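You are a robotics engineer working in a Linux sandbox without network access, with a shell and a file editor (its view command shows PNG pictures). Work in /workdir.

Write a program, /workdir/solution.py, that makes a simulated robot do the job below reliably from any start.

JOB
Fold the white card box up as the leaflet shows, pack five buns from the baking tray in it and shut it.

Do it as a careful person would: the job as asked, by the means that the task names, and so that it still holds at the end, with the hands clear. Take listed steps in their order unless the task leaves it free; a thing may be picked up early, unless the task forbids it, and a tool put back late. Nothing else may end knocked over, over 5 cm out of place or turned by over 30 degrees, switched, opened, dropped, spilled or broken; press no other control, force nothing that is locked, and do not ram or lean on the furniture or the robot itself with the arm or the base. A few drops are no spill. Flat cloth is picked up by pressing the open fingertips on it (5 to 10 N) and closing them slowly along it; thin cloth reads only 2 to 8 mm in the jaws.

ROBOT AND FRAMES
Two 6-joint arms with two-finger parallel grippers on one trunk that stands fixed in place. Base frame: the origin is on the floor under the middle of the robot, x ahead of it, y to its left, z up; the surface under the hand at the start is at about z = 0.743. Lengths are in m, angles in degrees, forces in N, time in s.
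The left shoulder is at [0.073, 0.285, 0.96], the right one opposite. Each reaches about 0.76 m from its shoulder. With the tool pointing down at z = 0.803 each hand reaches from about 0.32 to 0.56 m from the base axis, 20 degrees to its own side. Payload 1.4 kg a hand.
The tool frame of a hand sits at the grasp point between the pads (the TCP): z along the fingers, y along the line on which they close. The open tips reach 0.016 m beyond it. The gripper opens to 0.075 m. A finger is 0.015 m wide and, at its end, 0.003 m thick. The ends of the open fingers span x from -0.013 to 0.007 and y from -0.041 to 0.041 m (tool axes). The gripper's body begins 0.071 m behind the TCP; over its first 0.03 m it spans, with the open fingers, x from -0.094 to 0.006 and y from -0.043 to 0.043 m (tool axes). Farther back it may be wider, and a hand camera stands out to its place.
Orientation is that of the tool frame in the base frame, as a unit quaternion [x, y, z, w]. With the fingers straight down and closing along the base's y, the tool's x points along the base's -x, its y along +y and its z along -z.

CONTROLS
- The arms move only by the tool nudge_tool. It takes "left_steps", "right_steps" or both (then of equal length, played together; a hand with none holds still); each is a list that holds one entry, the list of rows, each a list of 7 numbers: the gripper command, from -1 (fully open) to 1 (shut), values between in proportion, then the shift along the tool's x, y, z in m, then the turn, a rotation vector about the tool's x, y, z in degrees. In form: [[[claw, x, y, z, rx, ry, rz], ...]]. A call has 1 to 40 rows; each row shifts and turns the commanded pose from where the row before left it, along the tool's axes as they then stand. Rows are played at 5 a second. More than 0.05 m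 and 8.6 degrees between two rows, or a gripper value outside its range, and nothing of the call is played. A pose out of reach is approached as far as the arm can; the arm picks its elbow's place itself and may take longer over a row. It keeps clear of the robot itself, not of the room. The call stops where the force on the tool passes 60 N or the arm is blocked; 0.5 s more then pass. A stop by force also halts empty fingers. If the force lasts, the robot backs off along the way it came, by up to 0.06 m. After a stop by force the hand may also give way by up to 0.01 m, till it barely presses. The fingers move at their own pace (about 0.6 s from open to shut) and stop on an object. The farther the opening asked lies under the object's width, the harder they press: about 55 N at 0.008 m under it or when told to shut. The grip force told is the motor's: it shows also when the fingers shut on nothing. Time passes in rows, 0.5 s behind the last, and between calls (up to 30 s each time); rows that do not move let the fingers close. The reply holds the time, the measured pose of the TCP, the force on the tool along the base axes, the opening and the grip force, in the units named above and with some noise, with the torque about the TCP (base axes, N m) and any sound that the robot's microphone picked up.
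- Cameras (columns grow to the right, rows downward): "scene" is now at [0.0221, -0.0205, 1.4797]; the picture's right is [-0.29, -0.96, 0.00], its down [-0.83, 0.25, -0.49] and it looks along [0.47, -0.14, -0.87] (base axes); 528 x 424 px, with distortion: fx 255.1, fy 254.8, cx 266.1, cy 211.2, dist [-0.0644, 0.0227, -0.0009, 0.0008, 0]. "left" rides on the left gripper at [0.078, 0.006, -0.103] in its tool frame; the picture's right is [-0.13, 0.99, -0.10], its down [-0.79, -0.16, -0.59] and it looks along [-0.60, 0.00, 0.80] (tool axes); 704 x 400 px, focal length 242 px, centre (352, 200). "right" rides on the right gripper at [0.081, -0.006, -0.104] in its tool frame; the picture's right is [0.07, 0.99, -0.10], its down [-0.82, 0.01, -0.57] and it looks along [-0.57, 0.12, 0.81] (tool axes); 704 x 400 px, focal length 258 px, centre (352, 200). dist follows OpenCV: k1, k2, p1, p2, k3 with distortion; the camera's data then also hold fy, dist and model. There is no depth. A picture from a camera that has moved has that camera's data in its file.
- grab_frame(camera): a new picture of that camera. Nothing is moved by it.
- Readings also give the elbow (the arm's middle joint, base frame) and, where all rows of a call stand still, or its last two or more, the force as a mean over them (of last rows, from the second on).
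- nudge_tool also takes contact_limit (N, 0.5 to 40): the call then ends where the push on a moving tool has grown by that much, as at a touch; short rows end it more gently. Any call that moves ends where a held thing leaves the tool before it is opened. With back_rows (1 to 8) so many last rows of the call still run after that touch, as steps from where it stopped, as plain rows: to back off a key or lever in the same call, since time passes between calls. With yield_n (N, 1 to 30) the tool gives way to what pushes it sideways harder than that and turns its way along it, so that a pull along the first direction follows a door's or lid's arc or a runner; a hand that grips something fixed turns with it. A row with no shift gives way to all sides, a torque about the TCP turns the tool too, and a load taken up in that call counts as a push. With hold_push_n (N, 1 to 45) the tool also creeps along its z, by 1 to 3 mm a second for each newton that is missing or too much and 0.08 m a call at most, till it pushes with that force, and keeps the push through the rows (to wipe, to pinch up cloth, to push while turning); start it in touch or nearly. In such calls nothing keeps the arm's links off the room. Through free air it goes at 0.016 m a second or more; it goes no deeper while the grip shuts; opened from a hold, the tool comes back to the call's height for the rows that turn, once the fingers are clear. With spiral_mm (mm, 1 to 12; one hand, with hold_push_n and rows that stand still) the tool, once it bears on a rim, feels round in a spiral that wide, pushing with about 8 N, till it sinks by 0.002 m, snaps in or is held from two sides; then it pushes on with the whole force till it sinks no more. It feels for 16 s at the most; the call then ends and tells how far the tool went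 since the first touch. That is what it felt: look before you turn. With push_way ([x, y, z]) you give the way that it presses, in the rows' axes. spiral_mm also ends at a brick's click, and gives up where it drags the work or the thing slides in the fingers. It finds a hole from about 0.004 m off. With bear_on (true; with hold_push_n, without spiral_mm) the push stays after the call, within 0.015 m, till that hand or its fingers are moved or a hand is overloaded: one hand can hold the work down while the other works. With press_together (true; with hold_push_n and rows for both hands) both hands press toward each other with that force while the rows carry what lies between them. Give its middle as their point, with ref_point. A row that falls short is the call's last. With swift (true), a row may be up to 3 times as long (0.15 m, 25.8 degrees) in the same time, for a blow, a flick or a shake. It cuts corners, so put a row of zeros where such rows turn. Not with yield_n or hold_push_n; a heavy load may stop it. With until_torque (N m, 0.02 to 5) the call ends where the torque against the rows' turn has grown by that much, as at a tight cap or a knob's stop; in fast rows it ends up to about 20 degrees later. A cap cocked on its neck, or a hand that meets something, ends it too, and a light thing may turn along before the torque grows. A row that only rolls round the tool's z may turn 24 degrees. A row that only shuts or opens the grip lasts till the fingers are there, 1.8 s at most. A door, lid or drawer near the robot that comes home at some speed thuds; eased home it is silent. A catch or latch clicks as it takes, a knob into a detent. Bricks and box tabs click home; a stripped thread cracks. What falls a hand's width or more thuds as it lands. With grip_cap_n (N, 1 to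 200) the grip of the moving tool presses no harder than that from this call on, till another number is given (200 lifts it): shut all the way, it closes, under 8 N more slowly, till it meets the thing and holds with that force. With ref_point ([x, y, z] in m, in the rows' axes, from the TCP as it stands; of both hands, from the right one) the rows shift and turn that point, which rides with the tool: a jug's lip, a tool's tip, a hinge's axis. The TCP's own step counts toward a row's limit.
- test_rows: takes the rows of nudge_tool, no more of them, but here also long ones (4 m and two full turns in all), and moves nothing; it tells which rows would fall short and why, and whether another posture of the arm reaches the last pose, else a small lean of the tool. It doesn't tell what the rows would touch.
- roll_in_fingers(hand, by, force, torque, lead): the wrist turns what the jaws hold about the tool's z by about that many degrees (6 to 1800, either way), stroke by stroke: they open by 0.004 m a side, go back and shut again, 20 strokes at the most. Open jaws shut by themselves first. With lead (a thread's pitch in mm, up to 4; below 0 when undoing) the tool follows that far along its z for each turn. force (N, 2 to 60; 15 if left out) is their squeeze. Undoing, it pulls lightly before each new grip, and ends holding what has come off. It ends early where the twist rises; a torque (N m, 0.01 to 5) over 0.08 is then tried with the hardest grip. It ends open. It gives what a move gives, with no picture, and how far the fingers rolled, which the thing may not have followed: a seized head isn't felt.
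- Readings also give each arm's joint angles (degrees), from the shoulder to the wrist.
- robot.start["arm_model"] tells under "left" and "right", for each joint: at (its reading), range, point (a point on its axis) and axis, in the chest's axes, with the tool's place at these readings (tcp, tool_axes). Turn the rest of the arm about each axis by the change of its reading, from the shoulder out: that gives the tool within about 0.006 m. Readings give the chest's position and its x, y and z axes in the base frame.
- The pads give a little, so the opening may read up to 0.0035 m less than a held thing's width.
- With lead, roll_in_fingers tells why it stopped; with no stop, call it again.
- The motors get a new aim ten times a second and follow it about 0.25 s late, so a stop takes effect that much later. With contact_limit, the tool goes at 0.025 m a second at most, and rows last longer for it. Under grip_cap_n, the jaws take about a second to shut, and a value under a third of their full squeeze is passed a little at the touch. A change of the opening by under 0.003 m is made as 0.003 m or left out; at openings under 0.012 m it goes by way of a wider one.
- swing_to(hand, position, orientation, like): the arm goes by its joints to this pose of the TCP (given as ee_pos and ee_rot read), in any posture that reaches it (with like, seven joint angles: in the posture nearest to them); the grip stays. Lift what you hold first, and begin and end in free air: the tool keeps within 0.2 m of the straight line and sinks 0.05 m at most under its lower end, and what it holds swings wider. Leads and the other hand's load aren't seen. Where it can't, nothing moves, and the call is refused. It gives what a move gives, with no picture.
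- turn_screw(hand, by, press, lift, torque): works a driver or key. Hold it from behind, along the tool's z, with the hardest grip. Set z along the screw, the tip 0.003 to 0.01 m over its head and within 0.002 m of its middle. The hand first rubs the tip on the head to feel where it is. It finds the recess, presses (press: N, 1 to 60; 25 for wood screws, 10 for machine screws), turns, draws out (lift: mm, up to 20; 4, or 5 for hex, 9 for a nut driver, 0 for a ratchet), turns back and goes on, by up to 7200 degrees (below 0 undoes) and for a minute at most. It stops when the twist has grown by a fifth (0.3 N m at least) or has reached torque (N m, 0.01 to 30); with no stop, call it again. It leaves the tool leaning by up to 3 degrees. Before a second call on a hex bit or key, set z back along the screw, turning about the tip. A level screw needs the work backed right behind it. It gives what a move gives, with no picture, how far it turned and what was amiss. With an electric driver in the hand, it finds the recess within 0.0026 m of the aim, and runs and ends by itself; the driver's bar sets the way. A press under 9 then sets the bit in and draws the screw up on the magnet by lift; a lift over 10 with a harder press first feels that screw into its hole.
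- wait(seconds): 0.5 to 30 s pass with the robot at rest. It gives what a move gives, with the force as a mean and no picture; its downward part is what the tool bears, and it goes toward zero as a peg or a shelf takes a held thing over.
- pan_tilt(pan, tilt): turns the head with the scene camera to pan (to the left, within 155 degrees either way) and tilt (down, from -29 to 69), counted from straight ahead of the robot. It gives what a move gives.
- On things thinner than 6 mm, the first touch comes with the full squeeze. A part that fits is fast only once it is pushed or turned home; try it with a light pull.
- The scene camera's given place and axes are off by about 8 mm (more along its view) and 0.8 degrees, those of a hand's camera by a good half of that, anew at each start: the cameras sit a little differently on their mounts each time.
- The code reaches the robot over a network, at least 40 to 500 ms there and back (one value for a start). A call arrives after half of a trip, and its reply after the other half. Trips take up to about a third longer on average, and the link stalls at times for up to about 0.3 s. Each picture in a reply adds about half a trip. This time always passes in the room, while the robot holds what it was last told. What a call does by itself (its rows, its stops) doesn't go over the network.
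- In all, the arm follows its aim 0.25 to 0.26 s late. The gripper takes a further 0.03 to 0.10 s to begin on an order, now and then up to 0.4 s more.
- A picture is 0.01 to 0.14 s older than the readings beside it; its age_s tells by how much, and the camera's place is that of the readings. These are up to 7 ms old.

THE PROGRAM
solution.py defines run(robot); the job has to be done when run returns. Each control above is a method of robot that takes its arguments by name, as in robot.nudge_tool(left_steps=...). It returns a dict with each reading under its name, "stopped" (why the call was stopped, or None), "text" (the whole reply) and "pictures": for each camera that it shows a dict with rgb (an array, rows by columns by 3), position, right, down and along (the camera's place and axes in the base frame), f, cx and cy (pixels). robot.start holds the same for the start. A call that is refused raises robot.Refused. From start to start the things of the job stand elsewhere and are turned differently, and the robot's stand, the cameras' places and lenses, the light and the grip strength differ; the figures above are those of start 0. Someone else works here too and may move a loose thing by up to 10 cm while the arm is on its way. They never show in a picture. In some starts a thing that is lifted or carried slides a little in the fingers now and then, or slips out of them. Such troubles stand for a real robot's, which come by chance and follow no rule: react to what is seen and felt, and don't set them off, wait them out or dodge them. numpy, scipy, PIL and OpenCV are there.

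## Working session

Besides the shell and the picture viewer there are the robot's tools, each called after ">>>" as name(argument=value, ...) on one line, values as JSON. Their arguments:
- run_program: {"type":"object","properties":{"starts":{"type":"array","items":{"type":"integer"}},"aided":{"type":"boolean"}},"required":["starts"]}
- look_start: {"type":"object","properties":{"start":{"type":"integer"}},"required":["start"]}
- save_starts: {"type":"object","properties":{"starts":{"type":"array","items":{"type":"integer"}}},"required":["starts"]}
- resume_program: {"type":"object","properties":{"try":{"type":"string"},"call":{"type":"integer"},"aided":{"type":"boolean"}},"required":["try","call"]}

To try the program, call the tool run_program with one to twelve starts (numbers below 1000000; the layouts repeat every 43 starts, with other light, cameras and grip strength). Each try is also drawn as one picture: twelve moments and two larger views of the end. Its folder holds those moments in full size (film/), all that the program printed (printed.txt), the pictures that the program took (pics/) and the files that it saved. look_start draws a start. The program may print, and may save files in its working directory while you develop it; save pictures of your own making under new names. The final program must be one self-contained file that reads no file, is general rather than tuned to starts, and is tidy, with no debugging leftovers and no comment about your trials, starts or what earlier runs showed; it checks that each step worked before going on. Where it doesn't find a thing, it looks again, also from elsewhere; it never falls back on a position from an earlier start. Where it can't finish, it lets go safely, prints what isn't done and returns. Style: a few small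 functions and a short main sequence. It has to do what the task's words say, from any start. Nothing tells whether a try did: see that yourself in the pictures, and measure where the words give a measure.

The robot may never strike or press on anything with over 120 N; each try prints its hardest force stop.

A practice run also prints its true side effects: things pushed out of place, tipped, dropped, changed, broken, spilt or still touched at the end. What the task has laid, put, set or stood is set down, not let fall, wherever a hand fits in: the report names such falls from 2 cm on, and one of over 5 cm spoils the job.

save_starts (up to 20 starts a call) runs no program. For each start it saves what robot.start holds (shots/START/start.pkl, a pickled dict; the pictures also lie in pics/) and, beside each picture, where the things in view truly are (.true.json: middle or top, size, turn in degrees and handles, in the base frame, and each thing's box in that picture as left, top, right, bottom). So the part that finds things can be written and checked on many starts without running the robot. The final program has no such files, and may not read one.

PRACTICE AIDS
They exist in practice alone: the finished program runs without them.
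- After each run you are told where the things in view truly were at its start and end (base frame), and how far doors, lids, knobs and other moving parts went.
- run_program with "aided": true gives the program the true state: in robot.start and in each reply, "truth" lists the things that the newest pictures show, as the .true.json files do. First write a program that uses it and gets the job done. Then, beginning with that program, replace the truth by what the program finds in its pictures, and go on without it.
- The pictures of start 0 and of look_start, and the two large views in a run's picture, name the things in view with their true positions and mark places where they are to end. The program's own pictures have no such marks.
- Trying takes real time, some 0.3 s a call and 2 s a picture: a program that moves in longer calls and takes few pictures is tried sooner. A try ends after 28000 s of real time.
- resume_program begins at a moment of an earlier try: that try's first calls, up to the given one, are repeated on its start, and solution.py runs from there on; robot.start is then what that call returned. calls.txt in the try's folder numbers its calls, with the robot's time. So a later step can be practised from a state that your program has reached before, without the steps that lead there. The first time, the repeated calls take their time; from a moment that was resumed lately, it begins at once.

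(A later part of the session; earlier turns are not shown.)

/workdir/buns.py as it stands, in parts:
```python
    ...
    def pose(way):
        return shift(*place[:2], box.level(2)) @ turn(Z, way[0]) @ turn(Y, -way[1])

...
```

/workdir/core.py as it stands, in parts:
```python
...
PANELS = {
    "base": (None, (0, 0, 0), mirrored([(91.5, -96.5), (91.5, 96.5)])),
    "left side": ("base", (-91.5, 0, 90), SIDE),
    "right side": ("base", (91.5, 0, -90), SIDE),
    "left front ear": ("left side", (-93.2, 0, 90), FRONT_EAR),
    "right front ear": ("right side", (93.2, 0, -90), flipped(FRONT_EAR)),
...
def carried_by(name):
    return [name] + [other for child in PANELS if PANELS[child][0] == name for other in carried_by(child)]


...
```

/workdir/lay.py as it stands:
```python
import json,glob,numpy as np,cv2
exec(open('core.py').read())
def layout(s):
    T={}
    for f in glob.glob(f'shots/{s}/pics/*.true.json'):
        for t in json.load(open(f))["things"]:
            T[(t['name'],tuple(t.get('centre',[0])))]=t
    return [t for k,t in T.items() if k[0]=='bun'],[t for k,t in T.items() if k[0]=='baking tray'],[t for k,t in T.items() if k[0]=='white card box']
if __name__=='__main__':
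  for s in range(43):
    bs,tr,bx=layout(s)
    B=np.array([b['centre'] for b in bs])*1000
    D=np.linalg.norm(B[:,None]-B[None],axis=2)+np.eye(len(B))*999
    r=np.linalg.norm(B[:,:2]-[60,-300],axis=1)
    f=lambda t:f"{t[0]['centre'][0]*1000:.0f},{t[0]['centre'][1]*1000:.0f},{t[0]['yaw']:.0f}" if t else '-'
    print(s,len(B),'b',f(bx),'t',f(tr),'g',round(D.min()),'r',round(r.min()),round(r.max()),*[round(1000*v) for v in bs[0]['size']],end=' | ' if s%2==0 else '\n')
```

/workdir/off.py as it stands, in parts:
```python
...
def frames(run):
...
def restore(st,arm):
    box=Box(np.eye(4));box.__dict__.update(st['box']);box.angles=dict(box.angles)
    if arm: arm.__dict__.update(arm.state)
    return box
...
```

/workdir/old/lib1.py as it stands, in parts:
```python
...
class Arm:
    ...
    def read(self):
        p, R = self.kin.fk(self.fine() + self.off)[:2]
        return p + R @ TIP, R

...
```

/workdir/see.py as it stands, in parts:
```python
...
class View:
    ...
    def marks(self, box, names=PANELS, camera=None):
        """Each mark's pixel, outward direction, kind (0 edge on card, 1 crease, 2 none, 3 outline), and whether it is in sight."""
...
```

>>> run_program(starts=[0,43,46,49,57,71,48,63], aided=true)

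```text
start 0: the program ran to its end; ended at 866 s after 646 calls; force stops 0; side effects: concha broken; concha was pushed out of place; bun tray was pushed out of place; picture: runs/105_start0/film.png
truly, at the start (base frame, m): white card box middle [0.449, 0.038, 0.744], turned -4.0 degrees; bun middle [0.418, -0.237, 0.759], turned -158.0 degrees; white card box inside top [0.449, 0.04, 0.746], turned -4.0 degrees; bun middle [0.327, -0.416, 0.759], turned 102.0 degrees; bun middle [0.479, -0.296, 0.759], turned 156.0 degrees; bun middle [0.349, -0.343, 0.759], turned -112.0 degrees; bun middle [0.258, -0.351, 0.759], turned -38.0 degrees; baking tray middle [0.371, -0.322, 0.748], turned 125.0 degrees; white card box left side middle [0.333, 0.045, 0.744], turned to 0.0 degrees (shut 90.0, open 0.0); white card box left front ear middle [0.326, -0.077, 0.744], turned to -0.0 degrees (shut 90.0, open 0.0); white card box left back ear middle [0.341, 0.166, 0.744], turned to 0.0 degrees (shut 90.0, open 0.0); white card box front wall middle [0.442, -0.083, 0.744], turned to -0.0 degrees (shut 90.0, open 0.0); white card box wall top middle [0.44, -0.111, 0.744], turned to -0.0 degrees (shut 90.0, open 0.0); white card box inner wall middle [0.438, -0.138, 0.744], turned to 0.0 degrees (shut 90.0, open 0.0); white card box back wall middle [0.457, 0.159, 0.744], turned to -0.0 degrees (shut 90.0, open 0.0); white card box right side middle [0.565, 0.031, 0.744], turned to 0.0 degrees (shut 90.0, open 0.0)
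truly, at the end (base frame, m): white card box middle [0.449, 0.038, 0.744], turned -4.0 degrees; bun middle [0.302, -0.361, 0.759], turned -101.0 degrees; white card box inside top [0.449, 0.04, 0.746], turned -4.0 degrees; bun middle [0.357, -0.318, 0.759], turned -147.0 degrees; bun middle [0.405, -0.385, 0.759], turned 160.0 degrees; bun middle [0.213, -0.457, 0.759], turned -36.0 degrees; bun middle [0.299, -0.464, 0.759], turned 109.0 degrees; baking tray middle [0.303, -0.426, 0.748], turned 129.0 degrees; white card box left lid wing middle [0.358, 0.285, 0.744], turned to 0.0 degrees (shut 90.0, open 0.0); white card box lid flap middle [0.471, 0.386, 0.744], turned to 0.0 degrees (shut 90.0, open 0.0); white card box lid middle [0.464, 0.275, 0.744], turned to 0.0 degrees (shut 90.0, open 0.0); white card box left back ear middle [0.341, 0.166, 0.744], turned to 0.0 degrees (shut 90.0, open 0.0)
truly, parts that move: white card box left side turns from 90 (shut) to 0 (open) degrees: 0 at the start, 0 to 0 on the way, 0 at the end; white card box left front ear turns from 90 (shut) to 0 (open) degrees: -0 at the start, -0 to -0 on the way, -0 at the end; white card box left back ear turns from 90 (shut) to 0 (open) degrees: 0 at the start, 0 to 0 on the way, 0 at the end; white card box front wall turns from 90 (shut) to 0 (open) degrees: -0 at the start, -0 to -0 on the way, -0 at the end; white card box wall top turns from 90 (shut) to 0 (open) degrees: -0 at the start, -0 to -0 on the way, -0 at the end; white card box inner wall turns from 90 (shut) to 0 (open) degrees: 0 at the start, 0 to 0 on the way, 0 at the end; white card box back wall turns from 90 (shut) to 0 (open) degrees: -0 at the start, -0 to -0 on the way, -0 at the end; white card box right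 side turns from 90 (shut) to 0 (open) degrees: 0 at the start, 0 to 0 on the way, 0 at the end

start 43: the program ran to its end; ended at 943 s after 782 calls; force stops 0; side effects: bun tray was pushed out of place; picture: runs/105_start43/film.png
truly, at the start (base frame, m): white card box middle [0.449, 0.038, 0.744], turned -4.0 degrees; bun middle [0.418, -0.237, 0.759], turned -158.0 degrees; white card box inside top [0.449, 0.04, 0.746], turned -4.0 degrees; bun middle [0.327, -0.416, 0.759], turned 102.0 degrees; bun middle [0.479, -0.296, 0.759], turned 156.0 degrees; bun middle [0.349, -0.343, 0.759], turned -112.0 degrees; bun middle [0.258, -0.351, 0.759], turned -38.0 degrees; white card box left front ear middle [0.326, -0.077, 0.744], turned to -0.0 degrees (shut 90.0, open 0.0); white card box left side middle [0.333, 0.045, 0.744], turned to 0.0 degrees (shut 90.0, open 0.0); white card box front wall middle [0.442, -0.083, 0.744], turned to -0.0 degrees (shut 90.0, open 0.0); baking tray middle [0.371, -0.322, 0.748], turned 125.0 degrees; white card box wall top middle [0.44, -0.111, 0.744], turned to -0.0 degrees (shut 90.0, open 0.0); white card box inner wall middle [0.438, -0.138, 0.744], turned to 0.0 degrees (shut 90.0, open 0.0); white card box left back ear middle [0.341, 0.166, 0.744], turned to 0.0 degrees (shut 90.0, open 0.0); white card box back wall middle [0.457, 0.159, 0.744], turned to -0.0 degrees (shut 90.0, open 0.0); white card box right front ear middle [0.557, -0.091, 0.744], turned to -0.0 degrees (shut 90.0, open 0.0)
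truly, at the end (base frame, m): white card box middle [0.459, 0.082, 0.745], turned 0.0 degrees; bun middle [0.424, -0.238, 0.759], turned -151.0 degrees; white card box inside top [0.459, 0.084, 0.746], turned 0.0 degrees; bun middle [0.346, -0.342, 0.759], turned 103.0 degrees; bun middle [0.501, -0.253, 0.759], turned 152.0 degrees; bun middle [0.373, -0.284, 0.759], turned -124.0 degrees; bun middle [0.296, -0.291, 0.759], turned -44.0 degrees; white card box left lid wing middle [0.354, 0.323, 0.745], turned to 0.0 degrees (shut 90.0, open 0.0); white card box lid flap middle [0.46, 0.431, 0.745], turned to 0.0 degrees (shut 90.0, open 0.0); white card box lid middle [0.46, 0.32, 0.744], turned to -0.0 degrees (shut 90.0, open 0.0); baking tray middle [0.4, -0.254, 0.748], turned 119.0 degrees; white card box left back ear middle [0.343, 0.204, 0.745], turned to 0.0 degrees (shut 90.0, open 0.0); white card box back wall middle [0.459, 0.204, 0.744], turned to 0.0 degrees (shut 90.0, open 0.0); white card box right lid wing middle [0.566, 0.322, 0.745], turned to 0.0 degrees (shut 90.0, open 0.0)
truly, parts that move: white card box left front ear turns from 90 (shut) to 0 (open) degrees: -0 at the start, -0 to -0 on the way, 0 at the end; white card box left side turns from 90 (shut) to 0 (open) degrees: 0 at the start, 0 to 0 on the way, 0 at the end; white card box front wall turns from 90 (shut) to 0 (open) degrees: -0 at the start, -0 to -0 on the way, 0 at the end; white card box wall top turns from 90 (shut) to 0 (open) degrees: -0 at the start, -0 to -0 on the way, -0 at the end; white card box inner wall turns from 90 (shut) to 0 (open) degrees: 0 at the start, 0 to 0 on the way, -0 at the end; white card box left back ear turns from 90 (shut) to 0 (open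) degrees: 0 at the start, 0 to 0 on the way, 0 at the end; white card box back wall turns from 90 (shut) to 0 (open) degrees: -0 at the start, -0 to -0 on the way, 0 at the end; white card box right front ear turns from 90 (shut) to 0 (open) degrees: -0 at the start, -0 to -0 on the way, 0 at the end

start 46: the program ran to its end; ended at 1154 s after 802 calls; force stops 0; side effects: concha broken; bun tray was pushed out of place; picture: runs/105_start46/film.png
truly, at the start (base frame, m): white card box middle [0.416, 0.175, 0.737], turned -8.0 degrees; bun middle [0.55, -0.149, 0.752], turned -165.0 degrees; white card box inside top [0.416, 0.177, 0.739], turned -8.0 degrees; bun middle [0.525, -0.237, 0.752], turned -57.0 degrees; bun middle [0.385, -0.113, 0.752], turned 35.0 degrees; bun middle [0.375, -0.187, 0.752], turned -66.0 degrees; bun middle [0.455, -0.175, 0.752], turned -95.0 degrees; baking tray middle [0.468, -0.169, 0.741], turned 68.0 degrees; white card box left front ear middle [0.284, 0.071, 0.737], turned to -0.0 degrees (shut 90.0, open 0.0); white card box inner wall middle [0.391, 0.001, 0.737], turned to 0.0 degrees (shut 90.0, open 0.0); white card box wall top middle [0.395, 0.028, 0.737], turned to -0.0 degrees (shut 90.0, open 0.0); white card box front wall middle [0.399, 0.055, 0.737], turned to -0.0 degrees (shut 90.0, open 0.0); white card box left side middle [0.301, 0.192, 0.737], turned to 0.0 degrees (shut 90.0, open 0.0); white card box right front ear middle [0.514, 0.038, 0.737], turned to -0.0 degrees (shut 90.0, open 0.0); white card box left back ear middle [0.318, 0.311, 0.737], turned to 0.0 degrees (shut 90.0, open 0.0); white card box right side middle [0.531, 0.159, 0.737], turned to 0.0 degrees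 (shut 90.0, open 0.0)
truly, at the end (base frame, m): white card box middle [0.416, 0.175, 0.737], turned -8.0 degrees; bun middle [0.396, -0.177, 0.752], turned 39.0 degrees; white card box inside top [0.416, 0.177, 0.739], turned -8.0 degrees; bun middle [0.491, -0.226, 0.752], turned -74.0 degrees; bun middle [0.558, -0.206, 0.752], turned -168.0 degrees; bun middle [0.38, -0.262, 0.752], turned -69.0 degrees; bun middle [0.551, -0.294, 0.752], turned -49.0 degrees; white card box left lid wing middle [0.345, 0.429, 0.737], turned to 0.0 degrees (shut 90.0, open 0.0); white card box left back ear middle [0.318, 0.311, 0.737], turned to 0.0 degrees (shut 90.0, open 0.0); white card box lid flap middle [0.465, 0.521, 0.737], turned to 0.0 degrees (shut 90.0, open 0.0); white card box lid middle [0.45, 0.41, 0.737], turned to 0.0 degrees (shut 90.0, open 0.0); white card box back wall middle [0.433, 0.296, 0.737], turned to -0.0 degrees (shut 90.0, open 0.0); white card box left side middle [0.301, 0.192, 0.737], turned to 0.0 degrees (shut 90.0, open 0.0); white card box right lid wing middle [0.555, 0.399, 0.737], turned to 0.0 degrees (shut 90.0, open 0.0); baking tray middle [0.487, -0.243, 0.741], turned 80.0 degrees; white card box right back ear middle [0.548, 0.279, 0.737], turned to 0.0 degrees (shut 90.0, open 0.0)
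truly, parts that move: white card box left front ear turns from 90 (shut) to 0 (open) degrees: -0 at the start, -0 to -0 on the way, -0 at the end; white card box inner wall turns from 90 (shut) to 0 (open) degrees: 0 at the start, 0 to 0 on the way, 0 at the end; white card box wall top turns from 90 (shut) to 0 (open) degrees: -0 at the start, -0 to -0 on the way, -0 at the end; white card box front wall turns from 90 (shut) to 0 (open) degrees: -0 at the start, -0 to -0 on the way, -0 at the end; white card box left side turns from 90 (shut) to 0 (open) degrees: 0 at the start, 0 to 0 on the way, 0 at the end; white card box right front ear turns from 90 (shut) to 0 (open) degrees: -0 at the start, -0 to -0 on the way, -0 at the end; white card box left back ear turns from 90 (shut) to 0 (open) degrees: 0 at the start, 0 to 0 on the way, 0 at the end; white card box right side turns from 90 (shut) to 0 (open) degrees: 0 at the start, 0 to 0 on the way, 0 at the end

start 49: the program ran to its end; ended at 980 s after 793 calls; force stops 0; side effects: concha broken; picture: runs/105_start49/film.png
truly, at the start (base frame, m): white card box middle [0.484, 0.091, 0.738], turned 15.0 degrees; bun middle [0.4, -0.386, 0.753], turned -109.0 degrees; white card box inside top [0.484, 0.093, 0.739], turned 15.0 degrees; bun middle [0.476, -0.355, 0.753], turned 151.0 degrees; bun middle [0.412, -0.212, 0.753], turned -139.0 degrees; bun middle [0.408, -0.289, 0.753], turned 147.0 degrees; bun middle [0.337, -0.219, 0.753], turned 129.0 degrees; white card box left side middle [0.372, 0.061, 0.738], turned to 0.0 degrees (shut 90.0, open 0.0); white card box left front ear middle [0.404, -0.057, 0.738], turned to -0.0 degrees (shut 90.0, open 0.0); baking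 tray middle [0.413, -0.283, 0.741], turned -157.0 degrees; white card box left back ear middle [0.341, 0.177, 0.738], turned to 0.0 degrees (shut 90.0, open 0.0); white card box front wall middle [0.516, -0.026, 0.738], turned to -0.0 degrees (shut 90.0, open 0.0); white card box wall top middle [0.523, -0.053, 0.738], turned to -0.0 degrees (shut 90.0, open 0.0); white card box inner wall middle [0.531, -0.079, 0.738], turned to 0.0 degrees (shut 90.0, open 0.0); white card box back wall middle [0.452, 0.208, 0.738], turned to -0.0 degrees (shut 90.0, open 0.0); white card box left lid wing middle [0.319, 0.295, 0.738], turned to 0.0 degrees (shut 90.0, open 0.0)
truly, at the end (base frame, m): white card box middle [0.492, 0.094, 0.738], turned 17.0 degrees; bun middle [0.397, -0.325, 0.753], turned -124.0 degrees; bun middle [0.4, -0.258, 0.753], turned 161.0 degrees; bun middle [0.426, -0.166, 0.753], turned -141.0 degrees; bun middle [0.356, -0.205, 0.753], turned 113.0 degrees; bun middle [0.483, -0.312, 0.753], turned 148.0 degrees; white card box lid flap middle [0.389, 0.428, 0.738], turned to 0.0 degrees (shut 90.0, open 0.0); white card box left lid wing middle [0.319, 0.293, 0.738], turned to 0.0 degrees (shut 90.0, open 0.0); white card box lid middle [0.422, 0.321, 0.738], turned to 0.0 degrees (shut 90.0, open 0.0); white card box right lid wing middle [0.522, 0.356, 0.738], turned to 0.0 degrees (shut 90.0, open 0.0); baking tray middle [0.423, -0.237, 0.741], turned -160.0 degrees; white card box left back ear middle [0.345, 0.175, 0.738], turned to 0.0 degrees (shut 90.0, open 0.0); white card box back wall middle [0.456, 0.21, 0.738], turned to -0.0 degrees (shut 90.0, open 0.0)
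truly, parts that move: white card box left side turns from 90 (shut) to 0 (open) degrees: 0 at the start, 0 to 0 on the way, -0 at the end; white card box left front ear turns from 90 (shut) to 0 (open) degrees: -0 at the start, -0 to -0 on the way, 0 at the end; white card box left back ear turns from 90 (shut) to 0 (open) degrees: 0 at the start, 0 to 0 on the way, 0 at the end; white card box front wall turns from 90 (shut) to 0 (open) degrees: -0 at the start, -0 to -0 on the way, 0 at the end; white card box wall top turns from 90 (shut) to 0 (open) degrees: -0 at the start, -0 to -0 on the way, -0 at the end; white card box inner wall turns from 90 (shut) to 0 (open) degrees: 0 at the start, 0 to 0 on the way, 0 at the end; white card box back wall turns from 90 (shut) to 0 (open) degrees: -0 at the start, -0 to -0 on the way, -0 at the end; white card box left lid wing turns from 90 (shut) to 0 (open) degrees: 0 at the start, 0 to 0 on the way, 0 at the end

start 57: the program ran to its end; ended at 903 s after 782 calls; force stops 0; side effects: none; picture: runs/105_start57/film.png
truly, at the start (base frame, m): white card box middle [0.291, 0.188, 0.741], turned -2.0 degrees; bun middle [0.249, -0.287, 0.756], turned 77.0 degrees; white card box inside top [0.291, 0.19, 0.743], turned -2.0 degrees; bun middle [0.328, -0.231, 0.756], turned -49.0 degrees; bun middle [0.33, -0.138, 0.756], turned 80.0 degrees; bun middle [0.419, -0.149, 0.756], turned 74.0 degrees; bun middle [0.35, -0.293, 0.756], turned 60.0 degrees; baking tray middle [0.335, -0.219, 0.744], turned 157.0 degrees; white card box wall top middle [0.287, 0.039, 0.741], turned to -0.0 degrees (shut 90.0, open 0.0); white card box front wall middle [0.288, 0.067, 0.741], turned to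 -0.0 degrees (shut 90.0, open 0.0); white card box inner wall middle [0.286, 0.012, 0.741], turned to 0.0 degrees (shut 90.0, open 0.0); white card box right front ear middle [0.404, 0.062, 0.741], turned to -0.0 degrees (shut 90.0, open 0.0); white card box left side middle [0.175, 0.192, 0.741], turned to 0.0 degrees (shut 90.0, open 0.0); white card box right side middle [0.408, 0.185, 0.741], turned to 0.0 degrees (shut 90.0, open 0.0); white card box back wall middle [0.295, 0.309, 0.741], turned to -0.0 degrees (shut 90.0, open 0.0); white card box left back ear middle [0.179, 0.312, 0.741], turned to 0.0 degrees (shut 90.0, open 0.0)
truly, at the end (base frame, m): white card box middle [0.291, 0.188, 0.741], turned -2.0 degrees; bun middle [0.266, -0.279, 0.756], turned 77.0 degrees; white card box inside top [0.291, 0.19, 0.743], turned -2.0 degrees; bun middle [0.342, -0.23, 0.756], turned -47.0 degrees; bun middle [0.338, -0.144, 0.756], turned 79.0 degrees; bun middle [0.419, -0.149, 0.756], turned 74.0 degrees; bun middle [0.351, -0.3, 0.756], turned 65.0 degrees; white card box lid flap middle [0.302, 0.537, 0.741], turned to 0.0 degrees (shut 90.0, open 0.0); white card box lid middle [0.298, 0.425, 0.741], turned to 0.0 degrees (shut 90.0, open 0.0); white card box right lid wing middle [0.405, 0.425, 0.741], turned to 0.0 degrees (shut 90.0, open 0.0); white card box back wall middle [0.295, 0.309, 0.741], turned to -0.0 degrees (shut 90.0, open 0.0); white card box right back ear middle [0.411, 0.305, 0.741], turned to 0.0 degrees (shut 90.0, open 0.0); baking tray middle [0.336, -0.218, 0.744], turned 157.0 degrees; white card box right side middle [0.408, 0.185, 0.741], turned to 0.0 degrees (shut 90.0, open 0.0)
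truly, parts that move: white card box wall top turns from 90 (shut) to 0 (open) degrees: -0 at the start, -0 to -0 on the way, -0 at the end; white card box front wall turns from 90 (shut) to 0 (open) degrees: -0 at the start, -0 to -0 on the way, -0 at the end; white card box inner wall turns from 90 (shut) to 0 (open) degrees: 0 at the start, 0 to 0 on the way, 0 at the end; white card box right front ear turns from 90 (shut) to 0 (open) degrees: -0 at the start, -0 to -0 on the way, -0 at the end; white card box left side turns from 90 (shut) to 0 (open) degrees: 0 at the start, 0 to 0 on the way, 0 at the end; white card box right side turns from 90 (shut) to 0 (open) degrees: 0 at the start, 0 to 0 on the way, 0 at the end; white card box back wall turns from 90 (shut) to 0 (open) degrees: -0 at the start, -0 to -0 on the way, -0 at the end; white card box left back ear turns from 90 (shut) to 0 (open) degrees: 0 at the start, 0 to 0 on the way, 0 at the end

start 71: the program ran to its end; ended at 905 s after 787 calls; force stops 0; side effects: bun tray was pushed out of place; picture: runs/105_start71/film.png
truly, at the start (base frame, m): white card box middle [0.538, 0.15, 0.745], turned 36.0 degrees; bun middle [0.583, -0.141, 0.76], turned 67.0 degrees; white card box inside top [0.537, 0.151, 0.747], turned 36.0 degrees; bun middle [0.672, -0.111, 0.76], turned -2.0 degrees; bun middle [0.481, -0.098, 0.76], turned -98.0 degrees; bun middle [0.652, -0.204, 0.76], turned 14.0 degrees; bun middle [0.48, -0.166, 0.76], turned 115.0 degrees; white card box left back ear middle [0.373, 0.179, 0.745], turned to 0.0 degrees (shut 90.0, open 0.0); white card box left lid wing middle [0.31, 0.281, 0.745], turned to 0.0 degrees (shut 90.0, open 0.0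); white card box left side middle [0.444, 0.081, 0.745], turned to 0.0 degrees (shut 90.0, open 0.0); white card box back wall middle [0.466, 0.248, 0.745], turned to -0.0 degrees (shut 90.0, open 0.0); white card box lid middle [0.398, 0.341, 0.745], turned to -0.0 degrees (shut 90.0, open 0.0); white card box left front ear middle [0.516, -0.017, 0.745], turned to -0.0 degrees (shut 90.0, open 0.0); white card box lid flap middle [0.332, 0.431, 0.745], turned to -0.0 degrees (shut 90.0, open 0.0); white card box front wall middle [0.609, 0.052, 0.745], turned to -0.0 degrees (shut 90.0, open 0.0)
truly, at the end (base frame, m): white card box middle [0.537, 0.161, 0.745], turned 37.0 degrees; bun middle [0.598, -0.171, 0.76], turned 71.0 degrees; white card box inside top [0.536, 0.162, 0.747], turned 37.0 degrees; bun middle [0.711, -0.166, 0.76], turned -7.0 degrees; bun middle [0.527, -0.161, 0.76], turned -116.0 degrees; bun middle [0.655, -0.212, 0.76], turned 8.0 degrees; bun middle [0.52, -0.218, 0.76], turned 91.0 degrees; white card box lid flap middle [0.326, 0.438, 0.745], turned to -0.0 degrees (shut 90.0, open 0.0); white card box lid middle [0.393, 0.349, 0.745], turned to 0.0 degrees (shut 90.0, open 0.0); white card box left lid wing middle [0.307, 0.288, 0.745], turned to -0.0 degrees (shut 90.0, open 0.0); white card box right lid wing middle [0.476, 0.416, 0.745], turned to 0.0 degrees (shut 90.0, open 0.0); white card box back wall middle [0.464, 0.257, 0.745], turned to -0.0 degrees (shut 90.0, open 0.0); white card box left back ear middle [0.372, 0.186, 0.745], turned to 0.0 degrees (shut 90.0, open 0.0)
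truly, parts that move: white card box left back ear turns from 90 (shut) to 0 (open) degrees: 0 at the start, 0 to 0 on the way, 0 at the end; white card box left lid wing turns from 90 (shut) to 0 (open) degrees: 0 at the start, 0 to 0 on the way, -0 at the end; white card box left side turns from 90 (shut) to 0 (open) degrees: 0 at the start, 0 to 0 on the way, -0 at the end; white card box back wall turns from 90 (shut) to 0 (open) degrees: -0 at the start, -0 to -0 on the way, -0 at the end; white card box lid turns from 90 (shut) to 0 (open) degrees: -0 at the start, -0 to -0 on the way, 0 at the end; white card box left front ear turns from 90 (shut) to 0 (open) degrees: -0 at the start, -0 to -0 on the way, 0 at the end; white card box lid flap turns from 90 (shut) to 0 (open) degrees: -0 at the start, -0 to -0 on the way, -0 at the end; white card box front wall turns from 90 (shut) to 0 (open) degrees: -0 at the start, -0 to -0 on the way, 0 at the end

start 48: the program ran to its end; ended at 1002 s after 788 calls; force stops 0; side effects: concha broken; bun tray was pushed out of place; picture: runs/105_start48/film.png
truly, at the start (base frame, m): white card box middle [0.449, 0.182, 0.736], turned -11.0 degrees; bun middle [0.556, -0.263, 0.751], turned 27.0 degrees; white card box inside top [0.449, 0.184, 0.738], turned -11.0 degrees; bun middle [0.488, -0.229, 0.751], turned 160.0 degrees; bun middle [0.401, -0.189, 0.751], turned -146.0 degrees; bun middle [0.505, -0.32, 0.751], turned 109.0 degrees; bun middle [0.468, -0.129, 0.751], turned -154.0 degrees; white card box left front ear middle [0.311, 0.084, 0.736], turned to -0.0 degrees (shut 90.0, open 0.0); white card box front wall middle [0.425, 0.063, 0.736], turned to -0.0 degrees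 (shut 90.0, open 0.0); white card box wall top middle [0.42, 0.036, 0.736], turned to -0.0 degrees (shut 90.0, open 0.0); white card box inner wall middle [0.415, 0.009, 0.736], turned to 0.0 degrees (shut 90.0, open 0.0); white card box left side middle [0.335, 0.205, 0.736], turned to -0.0 degrees (shut 90.0, open 0.0); white card box right front ear middle [0.539, 0.04, 0.736], turned to -0.0 degrees (shut 90.0, open 0.0); white card box left back ear middle [0.358, 0.323, 0.736], turned to 0.0 degrees (shut 90.0, open 0.0); white card box right side middle [0.563, 0.16, 0.736], turned to 0.0 degrees (shut 90.0, open 0.0); white card box back wall middle [0.472, 0.301, 0.736], turned to -0.0 degrees (shut 90.0, open 0.0)
truly, at the end (base frame, m): white card box middle [0.455, 0.233, 0.736], turned -10.0 degrees; bun middle [0.448, -0.223, 0.751], turned 103.0 degrees; white card box inside top [0.456, 0.235, 0.738], turned -10.0 degrees; bun middle [0.454, -0.158, 0.751], turned 157.0 degrees; bun middle [0.398, -0.151, 0.751], turned -142.0 degrees; bun middle [0.504, -0.183, 0.751], turned 20.0 degrees; bun middle [0.438, -0.041, 0.751], turned -163.0 degrees; white card box left lid wing middle [0.391, 0.488, 0.736], turned to 0.0 degrees (shut 90.0, open 0.0); white card box left back ear middle [0.361, 0.372, 0.736], turned to 0.0 degrees (shut 90.0, open 0.0); white card box lid middle [0.495, 0.467, 0.736], turned to 0.0 degrees (shut 90.0, open 0.0); white card box left side middle [0.341, 0.253, 0.736], turned to -0.0 degrees (shut 90.0, open 0.0); white card box back wall middle [0.476, 0.353, 0.736], turned to -0.0 degrees (shut 90.0, open 0.0); white card box lid flap middle [0.514, 0.577, 0.736], turned to 0.0 degrees (shut 90.0, open 0.0); white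 card box right lid wing middle [0.601, 0.453, 0.736], turned to 0.0 degrees (shut 90.0, open 0.0); white card box left front ear middle [0.321, 0.132, 0.736], turned to 0.0 degrees (shut 90.0, open 0.0); white card box right back ear middle [0.59, 0.333, 0.736], turned to 0.0 degrees (shut 90.0, open 0.0)
truly, parts that move: white card box left front ear turns from 90 (shut) to 0 (open) degrees: -0 at the start, -0 to -0 on the way, 0 at the end; white card box front wall turns from 90 (shut) to 0 (open) degrees: -0 at the start, -0 to -0 on the way, 0 at the end; white card box wall top turns from 90 (shut) to 0 (open) degrees: -0 at the start, -0 to -0 on the way, -0 at the end; white card box inner wall turns from 90 (shut) to 0 (open) degrees: 0 at the start, 0 to 0 on the way, -0 at the end; white card box left side turns from 90 (shut) to 0 (open) degrees: -0 at the start, -0 to -0 on the way, -0 at the end; white card box right front ear turns from 90 (shut) to 0 (open) degrees: -0 at the start, -0 to -0 on the way, 0 at the end; white card box left back ear turns from 90 (shut) to 0 (open) degrees: 0 at the start, 0 to 0 on the way, 0 at the end; white card box right side turns from 90 (shut) to 0 (open) degrees: 0 at the start, 0 to 0 on the way, -0 at the end

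start 63: the program ran to its end; ended at 914 s after 803 calls; force stops 0; side effects: none; picture: runs/105_start63/film.png
truly, at the start (base frame, m): white card box middle [0.273, 0.279, 0.732], turned 8.0 degrees; bun middle [0.485, 0.007, 0.747], turned -153.0 degrees; white card box inside top [0.273, 0.28, 0.733], turned 8.0 degrees; bun middle [0.45, -0.18, 0.747], turned 8.0 degrees; bun middle [0.41, -0.018, 0.747], turned 88.0 degrees; bun middle [0.376, -0.167, 0.747], turned -177.0 degrees; bun middle [0.401, -0.105, 0.747], turned -103.0 degrees; white card box front wall middle [0.29, 0.159, 0.732], turned to -0.0 degrees (shut 90.0, open 0.0); white card box right side middle [0.388, 0.295, 0.732], turned to 0.0 degrees (shut 90.0, open 0.0); white card box wall top middle [0.294, 0.131, 0.732], turned to -0.0 degrees (shut 90.0, open 0.0); white card box right front ear middle [0.405, 0.174, 0.732], turned to -0.0 degrees (shut 90.0, open 0.0); white card box inner wall middle [0.298, 0.104, 0.732], turned to 0.0 degrees (shut 90.0, open 0.0); white card box left front ear middle [0.175, 0.141, 0.732], turned to -0.0 degrees (shut 90.0, open 0.0); white card box back wall middle [0.255, 0.399, 0.732], turned to -0.0 degrees (shut 90.0, open 0.0); white card box right back ear middle [0.37, 0.415, 0.732], turned to 0.0 degrees (shut 90.0, open 0.0); white card box lid middle [0.239, 0.513, 0.732], turned to 0.0 degrees (shut 90.0, open 0.0)
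truly, at the end (base frame, m): white card box middle [0.273, 0.279, 0.732], turned 8.0 degrees; bun middle [0.429, -0.085, 0.747], turned -93.0 degrees; bun middle [0.463, -0.18, 0.747], turned -4.0 degrees; bun middle [0.412, -0.02, 0.747], turned 98.0 degrees; bun middle [0.381, -0.176, 0.747], turned -174.0 degrees; bun middle [0.488, 0.012, 0.747], turned -153.0 degrees; white card box lid middle [0.239, 0.513, 0.732], turned to 0.0 degrees (shut 90.0, open 0.0); white card box right lid wing middle [0.344, 0.532, 0.732], turned to 0.0 degrees (shut 90.0, open 0.0); white card box back wall middle [0.255, 0.399, 0.732], turned to -0.0 degrees (shut 90.0, open 0.0); white card box right back ear middle [0.37, 0.415, 0.732], turned to 0.0 degrees (shut 90.0, open 0.0); white card box right side middle [0.388, 0.295, 0.732], turned to 0.0 degrees (shut 90.0, open 0.0); white card box front wall middle [0.29, 0.159, 0.732], turned to -0.0 degrees (shut 90.0, open 0.0); white card box right front ear middle [0.405, 0.174, 0.732], turned to -0.0 degrees (shut 90.0, open 0.0); white card box wall top middle [0.294, 0.131, 0.732], turned to -0.0 degrees (shut 90.0, open 0.0)
truly, parts that move: white card box front wall turns from 90 (shut) to 0 (open) degrees: -0 at the start, -0 to -0 on the way, -0 at the end; white card box right side turns from 90 (shut) to 0 (open) degrees: 0 at the start, 0 to 0 on the way, 0 at the end; white card box wall top turns from 90 (shut) to 0 (open) degrees: -0 at the start, -0 to -0 on the way, -0 at the end; white card box right front ear turns from 90 (shut) to 0 (open) degrees: -0 at the start, -0 to -0 on the way, -0 at the end; white card box inner wall turns from 90 (shut) to 0 (open) degrees: 0 at the start, 0 to 0 on the way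, 0 at the end; white card box left front ear turns from 90 (shut) to 0 (open) degrees: -0 at the start, -0 to -0 on the way, -0 at the end; white card box back wall turns from 90 (shut) to 0 (open) degrees: -0 at the start, -0 to -0 on the way, -0 at the end; white card box right back ear turns from 90 (shut) to 0 (open) degrees: 0 at the start, 0 to 0 on the way, 0 at the end
```

```bash
cd /workdir && cat > g79.py <<'E'
import glob,re,collections,numpy as np,sys
np.set_printoptions(precision=1,suppress=True,linewidth=170)
D=collections.defaultdict(list)
for f in sorted(glob.glob(f'runs/{sys.argv[1]}*/notes.txt')):
    for l in open(f):
        if l.startswith('@@'):
            v=[float(x) for x in re.findall(r'[\d.]+',l)]
            if len(v)==8:
                D[v[1]].append(v[2:]+['LOST' in l])
                if max(v[3::2])>6.3 or 'LOST' in l or v[6]<v[4]-2: print(f[9:-10],l.strip())
            else: print(f[9:-10],l.strip())
for c,v in sorted(D.items()):
    v=np.array(v);print(c,len(v),'w8',np.percentile(v[:,0]-v[:,2],[5,50,95]),'g',np.percentile(v[:,3],[0,5,25,50,75,90,95,99,100]),'lifted',np.percentile(v[:,5],[0,5,50,95,100]),'lost',v[:,6].sum())
E
python3 g79.py 105
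```

```text
start0 @@ 0 1.6 44.9/1.2 44.9/0.4 42.2/19.8
start0 @@ 48 1.6 46.5/1.8 46.5/2.1 41.3/2.3
start0 @@ 54 a bun is not where it was
start0 @@ 55 a bun is not where it was
start0 @@ 56 a bun is not where it was
start0 @@ 57 a bun is not where it was
start0 @@ 58 a bun is not where it was
start0 @@ 59 a bun is not where it was
start0 @@ 60 a bun is not where it was
start0 @@ 61 a bun is not where it was
start0 @@ 62 a bun is not where it was
start0 @@ 63 a bun is not where it was
start0 @@ 64 a bun is not where it was
start0 @@ 65 a bun is not where it was
start0 @@ 66 a bun is not where it was
start0 @@ 67 a bun is not where it was
start0 @@ 68 a bun is not where it was
start0 @@ 69 a bun is not where it was
start0 @@ 70 a bun is not where it was
start0 @@ 71 a bun is not where it was
start43 @@ 0 1.6 45.1/1.7 45.1/0.6 40.6/3.9
start43 @@ 4 1.6 45.1/0.6 45.1/2.0 38.8/5.7
start43 @@ 27 3.5 38.5/6.5 38.5/6.2 38.5/5.7
start46 @@ 51 3.5 32.3/17.8 32.6/6.2 32.6/6.3
start49 @@ 8 1.6 48.7/0.8 48.7/1.2 45.0/12.2
start49 @@ 20 1.6 49.2/1.8 49.2/1.5 44.9/3.5
start49 @@ 48 1.6 46.9/1.6 46.9/1.6 LOST 44.2/0.7
start49 @@ 66 2.8 40.6/2.8 39.2/6.8 39.2/7.1
start49 @@ 69 2.2 37.1/2.0 38.4/6.8 38.4/6.8
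start63 @@ 22 2.8 0.0/30.9 0.0/30.6 0.0/31.3
start63 @@ 41 2.2 42.2/2.1 42.2/2.7 LOST 31.3/6.0
start63 @@ 63 3.5 38.4/6.3 38.4/6.7 38.4/6.0
start71 @@ 36 1.6 54.1/1.5 54.1/0.4 49.5/1.7
1.6 140 w8 [0.  0.  0.2] g [0.4 0.9 1.5 2.1 2.6 3.3 4.1 5.2 6. ] lifted [ 0.5  1.   2.   4.4 19.8] lost 1.0
2.2 140 w8 [0. 0. 0.] g [1.  1.4 1.9 2.4 3.  4.  4.9 5.8 6.8] lifted [1.1 1.4 2.3 4.8 6.8] lost 1.0
2.8 139 w8 [0. 0. 0.] g [ 1.4  1.7  2.3  2.8  3.4  4.2  4.7  6.4 30.6] lifted [ 1.4  1.8  2.7  4.6 31.3] lost 0.0
3.5 139 w8 [0. 0. 0.] g [2.  2.1 2.6 3.2 4.2 5.3 5.7 6.3 6.7] lifted [1.5 2.1 3.2 5.7 6.3] lost 0.0
```

```bash
cd /workdir && cat > jump.py <<'E'
import pickle,sys,glob,numpy as np
for d in sorted(glob.glob('runs/0[89]*')+glob.glob('runs/10[0-4]*')):
    try: log=pickle.load(open(d+'/log.pkl','rb'))
    except Exception: continue
    if len(log)<300 and not d[5:8] in('101','103'): continue
    last={};low=0
    for i,l in enumerate(log):
        if l['call']=='nudge_tool' and min(l['left_ee_pos'][2],l['right_ee_pos'][2])<0.80: last={};continue
        if l['call']=='test_rows': continue
        T=l.get('truth',[])
        for name in 'white card box','baking tray':
            for t in T:
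                if t['name']==name:
                    c=np.array(t['centre'])*1000
                    if name in last and np.linalg.norm(c-last[name])>12 and not (name[0]=='w' and i<1000 and l['call']=='nudge_tool' and l['t']-log[i-1]['t']>4.5): print(d[5:],i+1,name,last[name],c,l['call'])
                    last[name]=c
        B=np.array([t['centre'] for t in T if t['name']=='bun'])*1000
        if len(B):
            if 'b' in last:
                for b in B:
                    if np.linalg.norm(last['b']-b,axis=1).min()>10: print(d[5:],i+1,'bun',b,round(np.linalg.norm(last['b']-b,axis=1).min()));del last['b'];break
            if len(B)==5: last['b']=B
E
timeout 550 python3 jump.py | head -50
```

```text
084_start0 1454 bun [433. 173. 758.] 11
084_start0 1488 bun [428. 158. 758.] 11
084_start0 1500 white card box [384. 109. 744.] [333. -26. 744.] nudge_tool
084_start0 1500 bun [373.  28. 758.] 49
084_start0 1528 white card box [332. -25. 744.] [383. -18. 744.] nudge_tool
084_start0 1528 bun [441.  18. 758.] 71
084_start0 1704 white card box [379. -22. 744.] [345. -87. 744.] nudge_tool
084_start0 1704 bun [390. -35. 758.] 23
084_start12 1343 bun [440. 148. 811.] 10
084_start28 1181 bun [473. 115. 829.] 15
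084_start28 1203 bun [509. 160. 790.] 11
084_start33 1047 bun [392. 136. 806.] 11
084_start33 1091 bun [391. 146. 809.] 12
084_start33 1386 white card box [388. 132. 735.] [361.  27. 735.] nudge_tool
084_start33 1386 bun [390.  87. 749.] 29
084_start33 1389 white card box [361.  27. 735.] [321. -38. 735.] nudge_tool
084_start33 1389 bun [335.  27. 749.] 27
084_start33 1392 white card box [321. -38. 735.] [361. -21. 735.] nudge_tool
084_start33 1392 bun [382.  43. 749.] 50
084_start33 1782 white card box [375. -42. 735.] [ 348. -149.  735.] nudge_tool
084_start33 1782 bun [354. -83. 749.] 13
084_start37 989 bun [405. 137. 805.] 13
084_start37 1366 white card box [400. 145. 732.] [359. 116. 732.] nudge_tool
084_start37 1366 bun [309. 166. 746.] 71
084_start37 1567 white card box [365. 101. 732.] [362.  76. 732.] nudge_tool
084_start37 1567 bun [313. 129. 746.] 23
084_start37 1583 bun [380. 137. 759.] 14
084_start37 1587 white card box [359.  76. 740.] [348.  80. 732.] nudge_tool
084_start37 1587 bun [293. 127. 746.] 15
088_start18 109 white card box [448. 199. 751.] [438. 212. 751.] nudge_tool
088_start18 537 white card box [433. 218. 751.] [442. 172. 751.] nudge_tool
088_start18 794 white card box [367. 137. 751.] [406. 140. 751.] nudge_tool
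088_start18 850 white card box [407. 139. 751.] [433. 137. 751.] nudge_tool
088_start18 930 white card box [432. 137. 751.] [443. 116. 751.] nudge_tool
088_start28 883 bun [468. 133. 840.] 19
088_start28 1010 bun [479. 139. 798.] 46
088_start35 1452 bun [403. 131. 819.] 11
092_start0 1309 bun [396. 133. 827.] 79
092_start0 1344 bun [ 392. -309.  759.] 55
092_start12 1285 bun [464. 173. 760.] 10
092_start27 1228 bun [440. 116. 828.] 12
092_start27 1231 bun [442.  84. 834.] 33
092_start27 1234 bun [438.  72. 831.] 13
092_start27 1330 bun [412. 177. 789.] 32
092_start27 1370 bun [412. 191. 822.] 11
092_start27 1429 bun [472.  64. 823.] 12
094_start43 1311 bun [390. 139. 826.] 92
094_start43 1374 bun [394. 141. 827.] 88
094_start43 1440 bun [392. 142. 827.] 89
094_start44 1068 bun [394. 137. 814.] 93Traceback (most recent call last):
  File "/workdir/jump.py", line 15, in <module>
    if name in last and np.linalg.norm(c-last[name])>12 and not (name[0]=='w' and i<1000 and l['call']=='nudge_tool' and l['t']-log[i-1]['t']>4.5): print(d[5:],i+1,name,last[name],c,l['call'])
                                                                                                                                                    ~~~~~^^^^^^^^^^^^^^^^^^^^^^^^^^^^^^^^^^^^^^^
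BrokenPipeError: [Errno 32] Broken pipe
```

```bash
cd /workdir && cat ed.py && cat dry.py && cat > t61.py <<'E'
exec(open('off.py').read())
import collections
C=collections.defaultdict(list)
for d in ('104_start49','104_start71'):
    for st,cam,arm,p in frames(d):
        box=restore(st,arm)
        if box.pose[2,3]==0: continue
        v=View(p,arm);steady=[name for name in PANELS if not any(name in carried_by(other) for other in box.loose)]
        C[cam,box.angles['back wall']>5].append(int(v.marks(box,steady)[3].sum()))
for k,v in C.items(): print(k,sorted(v)[:25],np.median(v))
E
python3 t61.py
```

```text
import re
def sub(f,a,b):
    s=open(f).read(); assert s.count(a)==1,(f,s.count(a),a); open(f,'w').write(s.replace(a,b))
def put(f,name,text):
    """replace the def (top level or method) called name"""
    s=open(f).read()
    m=re.search(r'^( *)def '+name+r'\(.*\n(?:\1 +.*\n|\n(?=\n*\1 +\S))*',s,re.M); assert m,name
    open(f,'w').write(s[:m.start()]+text.lstrip('\n')+s[m.end():])
exec(''.join(open(f+'.py').read() for f in 'core see fold buns job'.split()))
import pickle,sys,types
from lay import layout
class Fake:
    class Refused(Exception): pass
    def __init__(s,S): s.start=S;s.r=dict(S,stopped=None,text='click');s.t=0;s.n=0
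    def test_rows(s,**k): return {'text':''}
    def pan_tilt(s,**k): pass
    def wait(s,**k): return s.r
    def nudge_tool(s,grip_cap_n=0,**k):
        s.r=dict(s.r);s.n+=1
        for key,v in k.items():
            side=key[:-6];T=shift(*s.r[side+'_ee_pos']);T[:3,:3]=Rotation.from_quat(s.r[side+'_ee_rot']).as_matrix()
            for row in v[0]: T=T@untwist(row[1:])
            s.t+=len(v[0])/5+.7
            s.r[side+'_ee_pos'],s.r[side+'_ee_rot']=T[:3,3],Rotation.from_matrix(T[:3,:3]).as_quat()
            s.r[side+'_grasp_force']=3
            s.r[side+'_gripper_width']=max((1-row[0])/2*.075,.05 if grip_cap_n<5 else .002)
        return s.r
import lay
exec(''.join(open(f+'.py').read() for f in 'core see fold buns job'.split()).replace('3]) > 30:','3]) > 3000:'))
_f=Arm.fail
def _g(a,why):
    import traceback;print('  fail',why,[f.name for f in traceback.extract_stack()][3:-1]);_f(a,why)
Arm.fail=_g
for st in map(int,sys.argv[1:]):
    robot=Fake(pickle.load(open(f'shots/{st}/start.pkl','rb')))
    bs,_,b=layout(st);b=b[0];first=[shift(*np.multiply(1000,b['centre']))@turn(Z,b['yaw'])]
    BUNS=[np.multiply(1000,u['centre']) for u in bs]
    def find_blank(view,box):
        box.pose=first.pop() if first else shift(410,230,box.level(0))@turn(Z,b['yaw']);return 1
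    Table.view=lambda s:None;Table.chart=lambda *a:None;Table.station=lambda s,box,x,y,h,*a,**k:shift(x,y,box.level(0))@turn(Z,h)
    Arm.view=types.SimpleNamespace(play=np.zeros(6),share=1);glance=lambda arm:arm.view
    true_up_bracket=match=locate=lambda *a,**k:1
    def look(arm,box):
        loose,box.loose=box.loose,{}
        arm.travel(arm.over(arm.aim,box.level(95)),0).to().go()
        for n in loose: box.angles[n]+=8*(box.angles[n]>70)
    find_buns=lambda view,box:list(BUNS)
    bare_floor=lambda *a:np.array([1.,0]);stays_down=lambda *a:1;card_beside=lambda *a:0;Table.angle=lambda *a:30
    if st==int(sys.argv[1]): real=move_bun
    def move_bun(arm,box,bun,seat,*a):
        real(arm,box,bun,seat,*a);bun[:]=carry(box.pose,[*seat,15])
    run(robot);print(st,round(robot.t),robot.n,end='; ')
('scene', False) [796, 914, 914] 914.0
('left', False) [67, 68, 75, 86, 87, 89, 92, 94, 99, 100, 119, 125, 132, 132, 134, 136, 136, 138, 138, 139, 139, 140, 142, 149, 152] 280.0
('right', False) [202, 218, 433, 541, 548, 567, 598, 626] 544.5
('scene', np.True_) [360, 430, 579, 580, 580, 581, 582, 582, 619, 620, 620, 620, 620, 632, 633, 633, 634, 635, 635, 635, 635, 635, 635, 637] 620.0
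('right', np.True_) [0, 0, 0, 0, 0, 0, 0, 0, 0, 42, 54, 64, 72, 78, 79, 87, 89, 95, 97, 104, 112, 114, 122, 137, 149] 92.0
('left', np.True_) [226, 235, 243, 264, 269, 311, 311, 315, 317] 269.0
```

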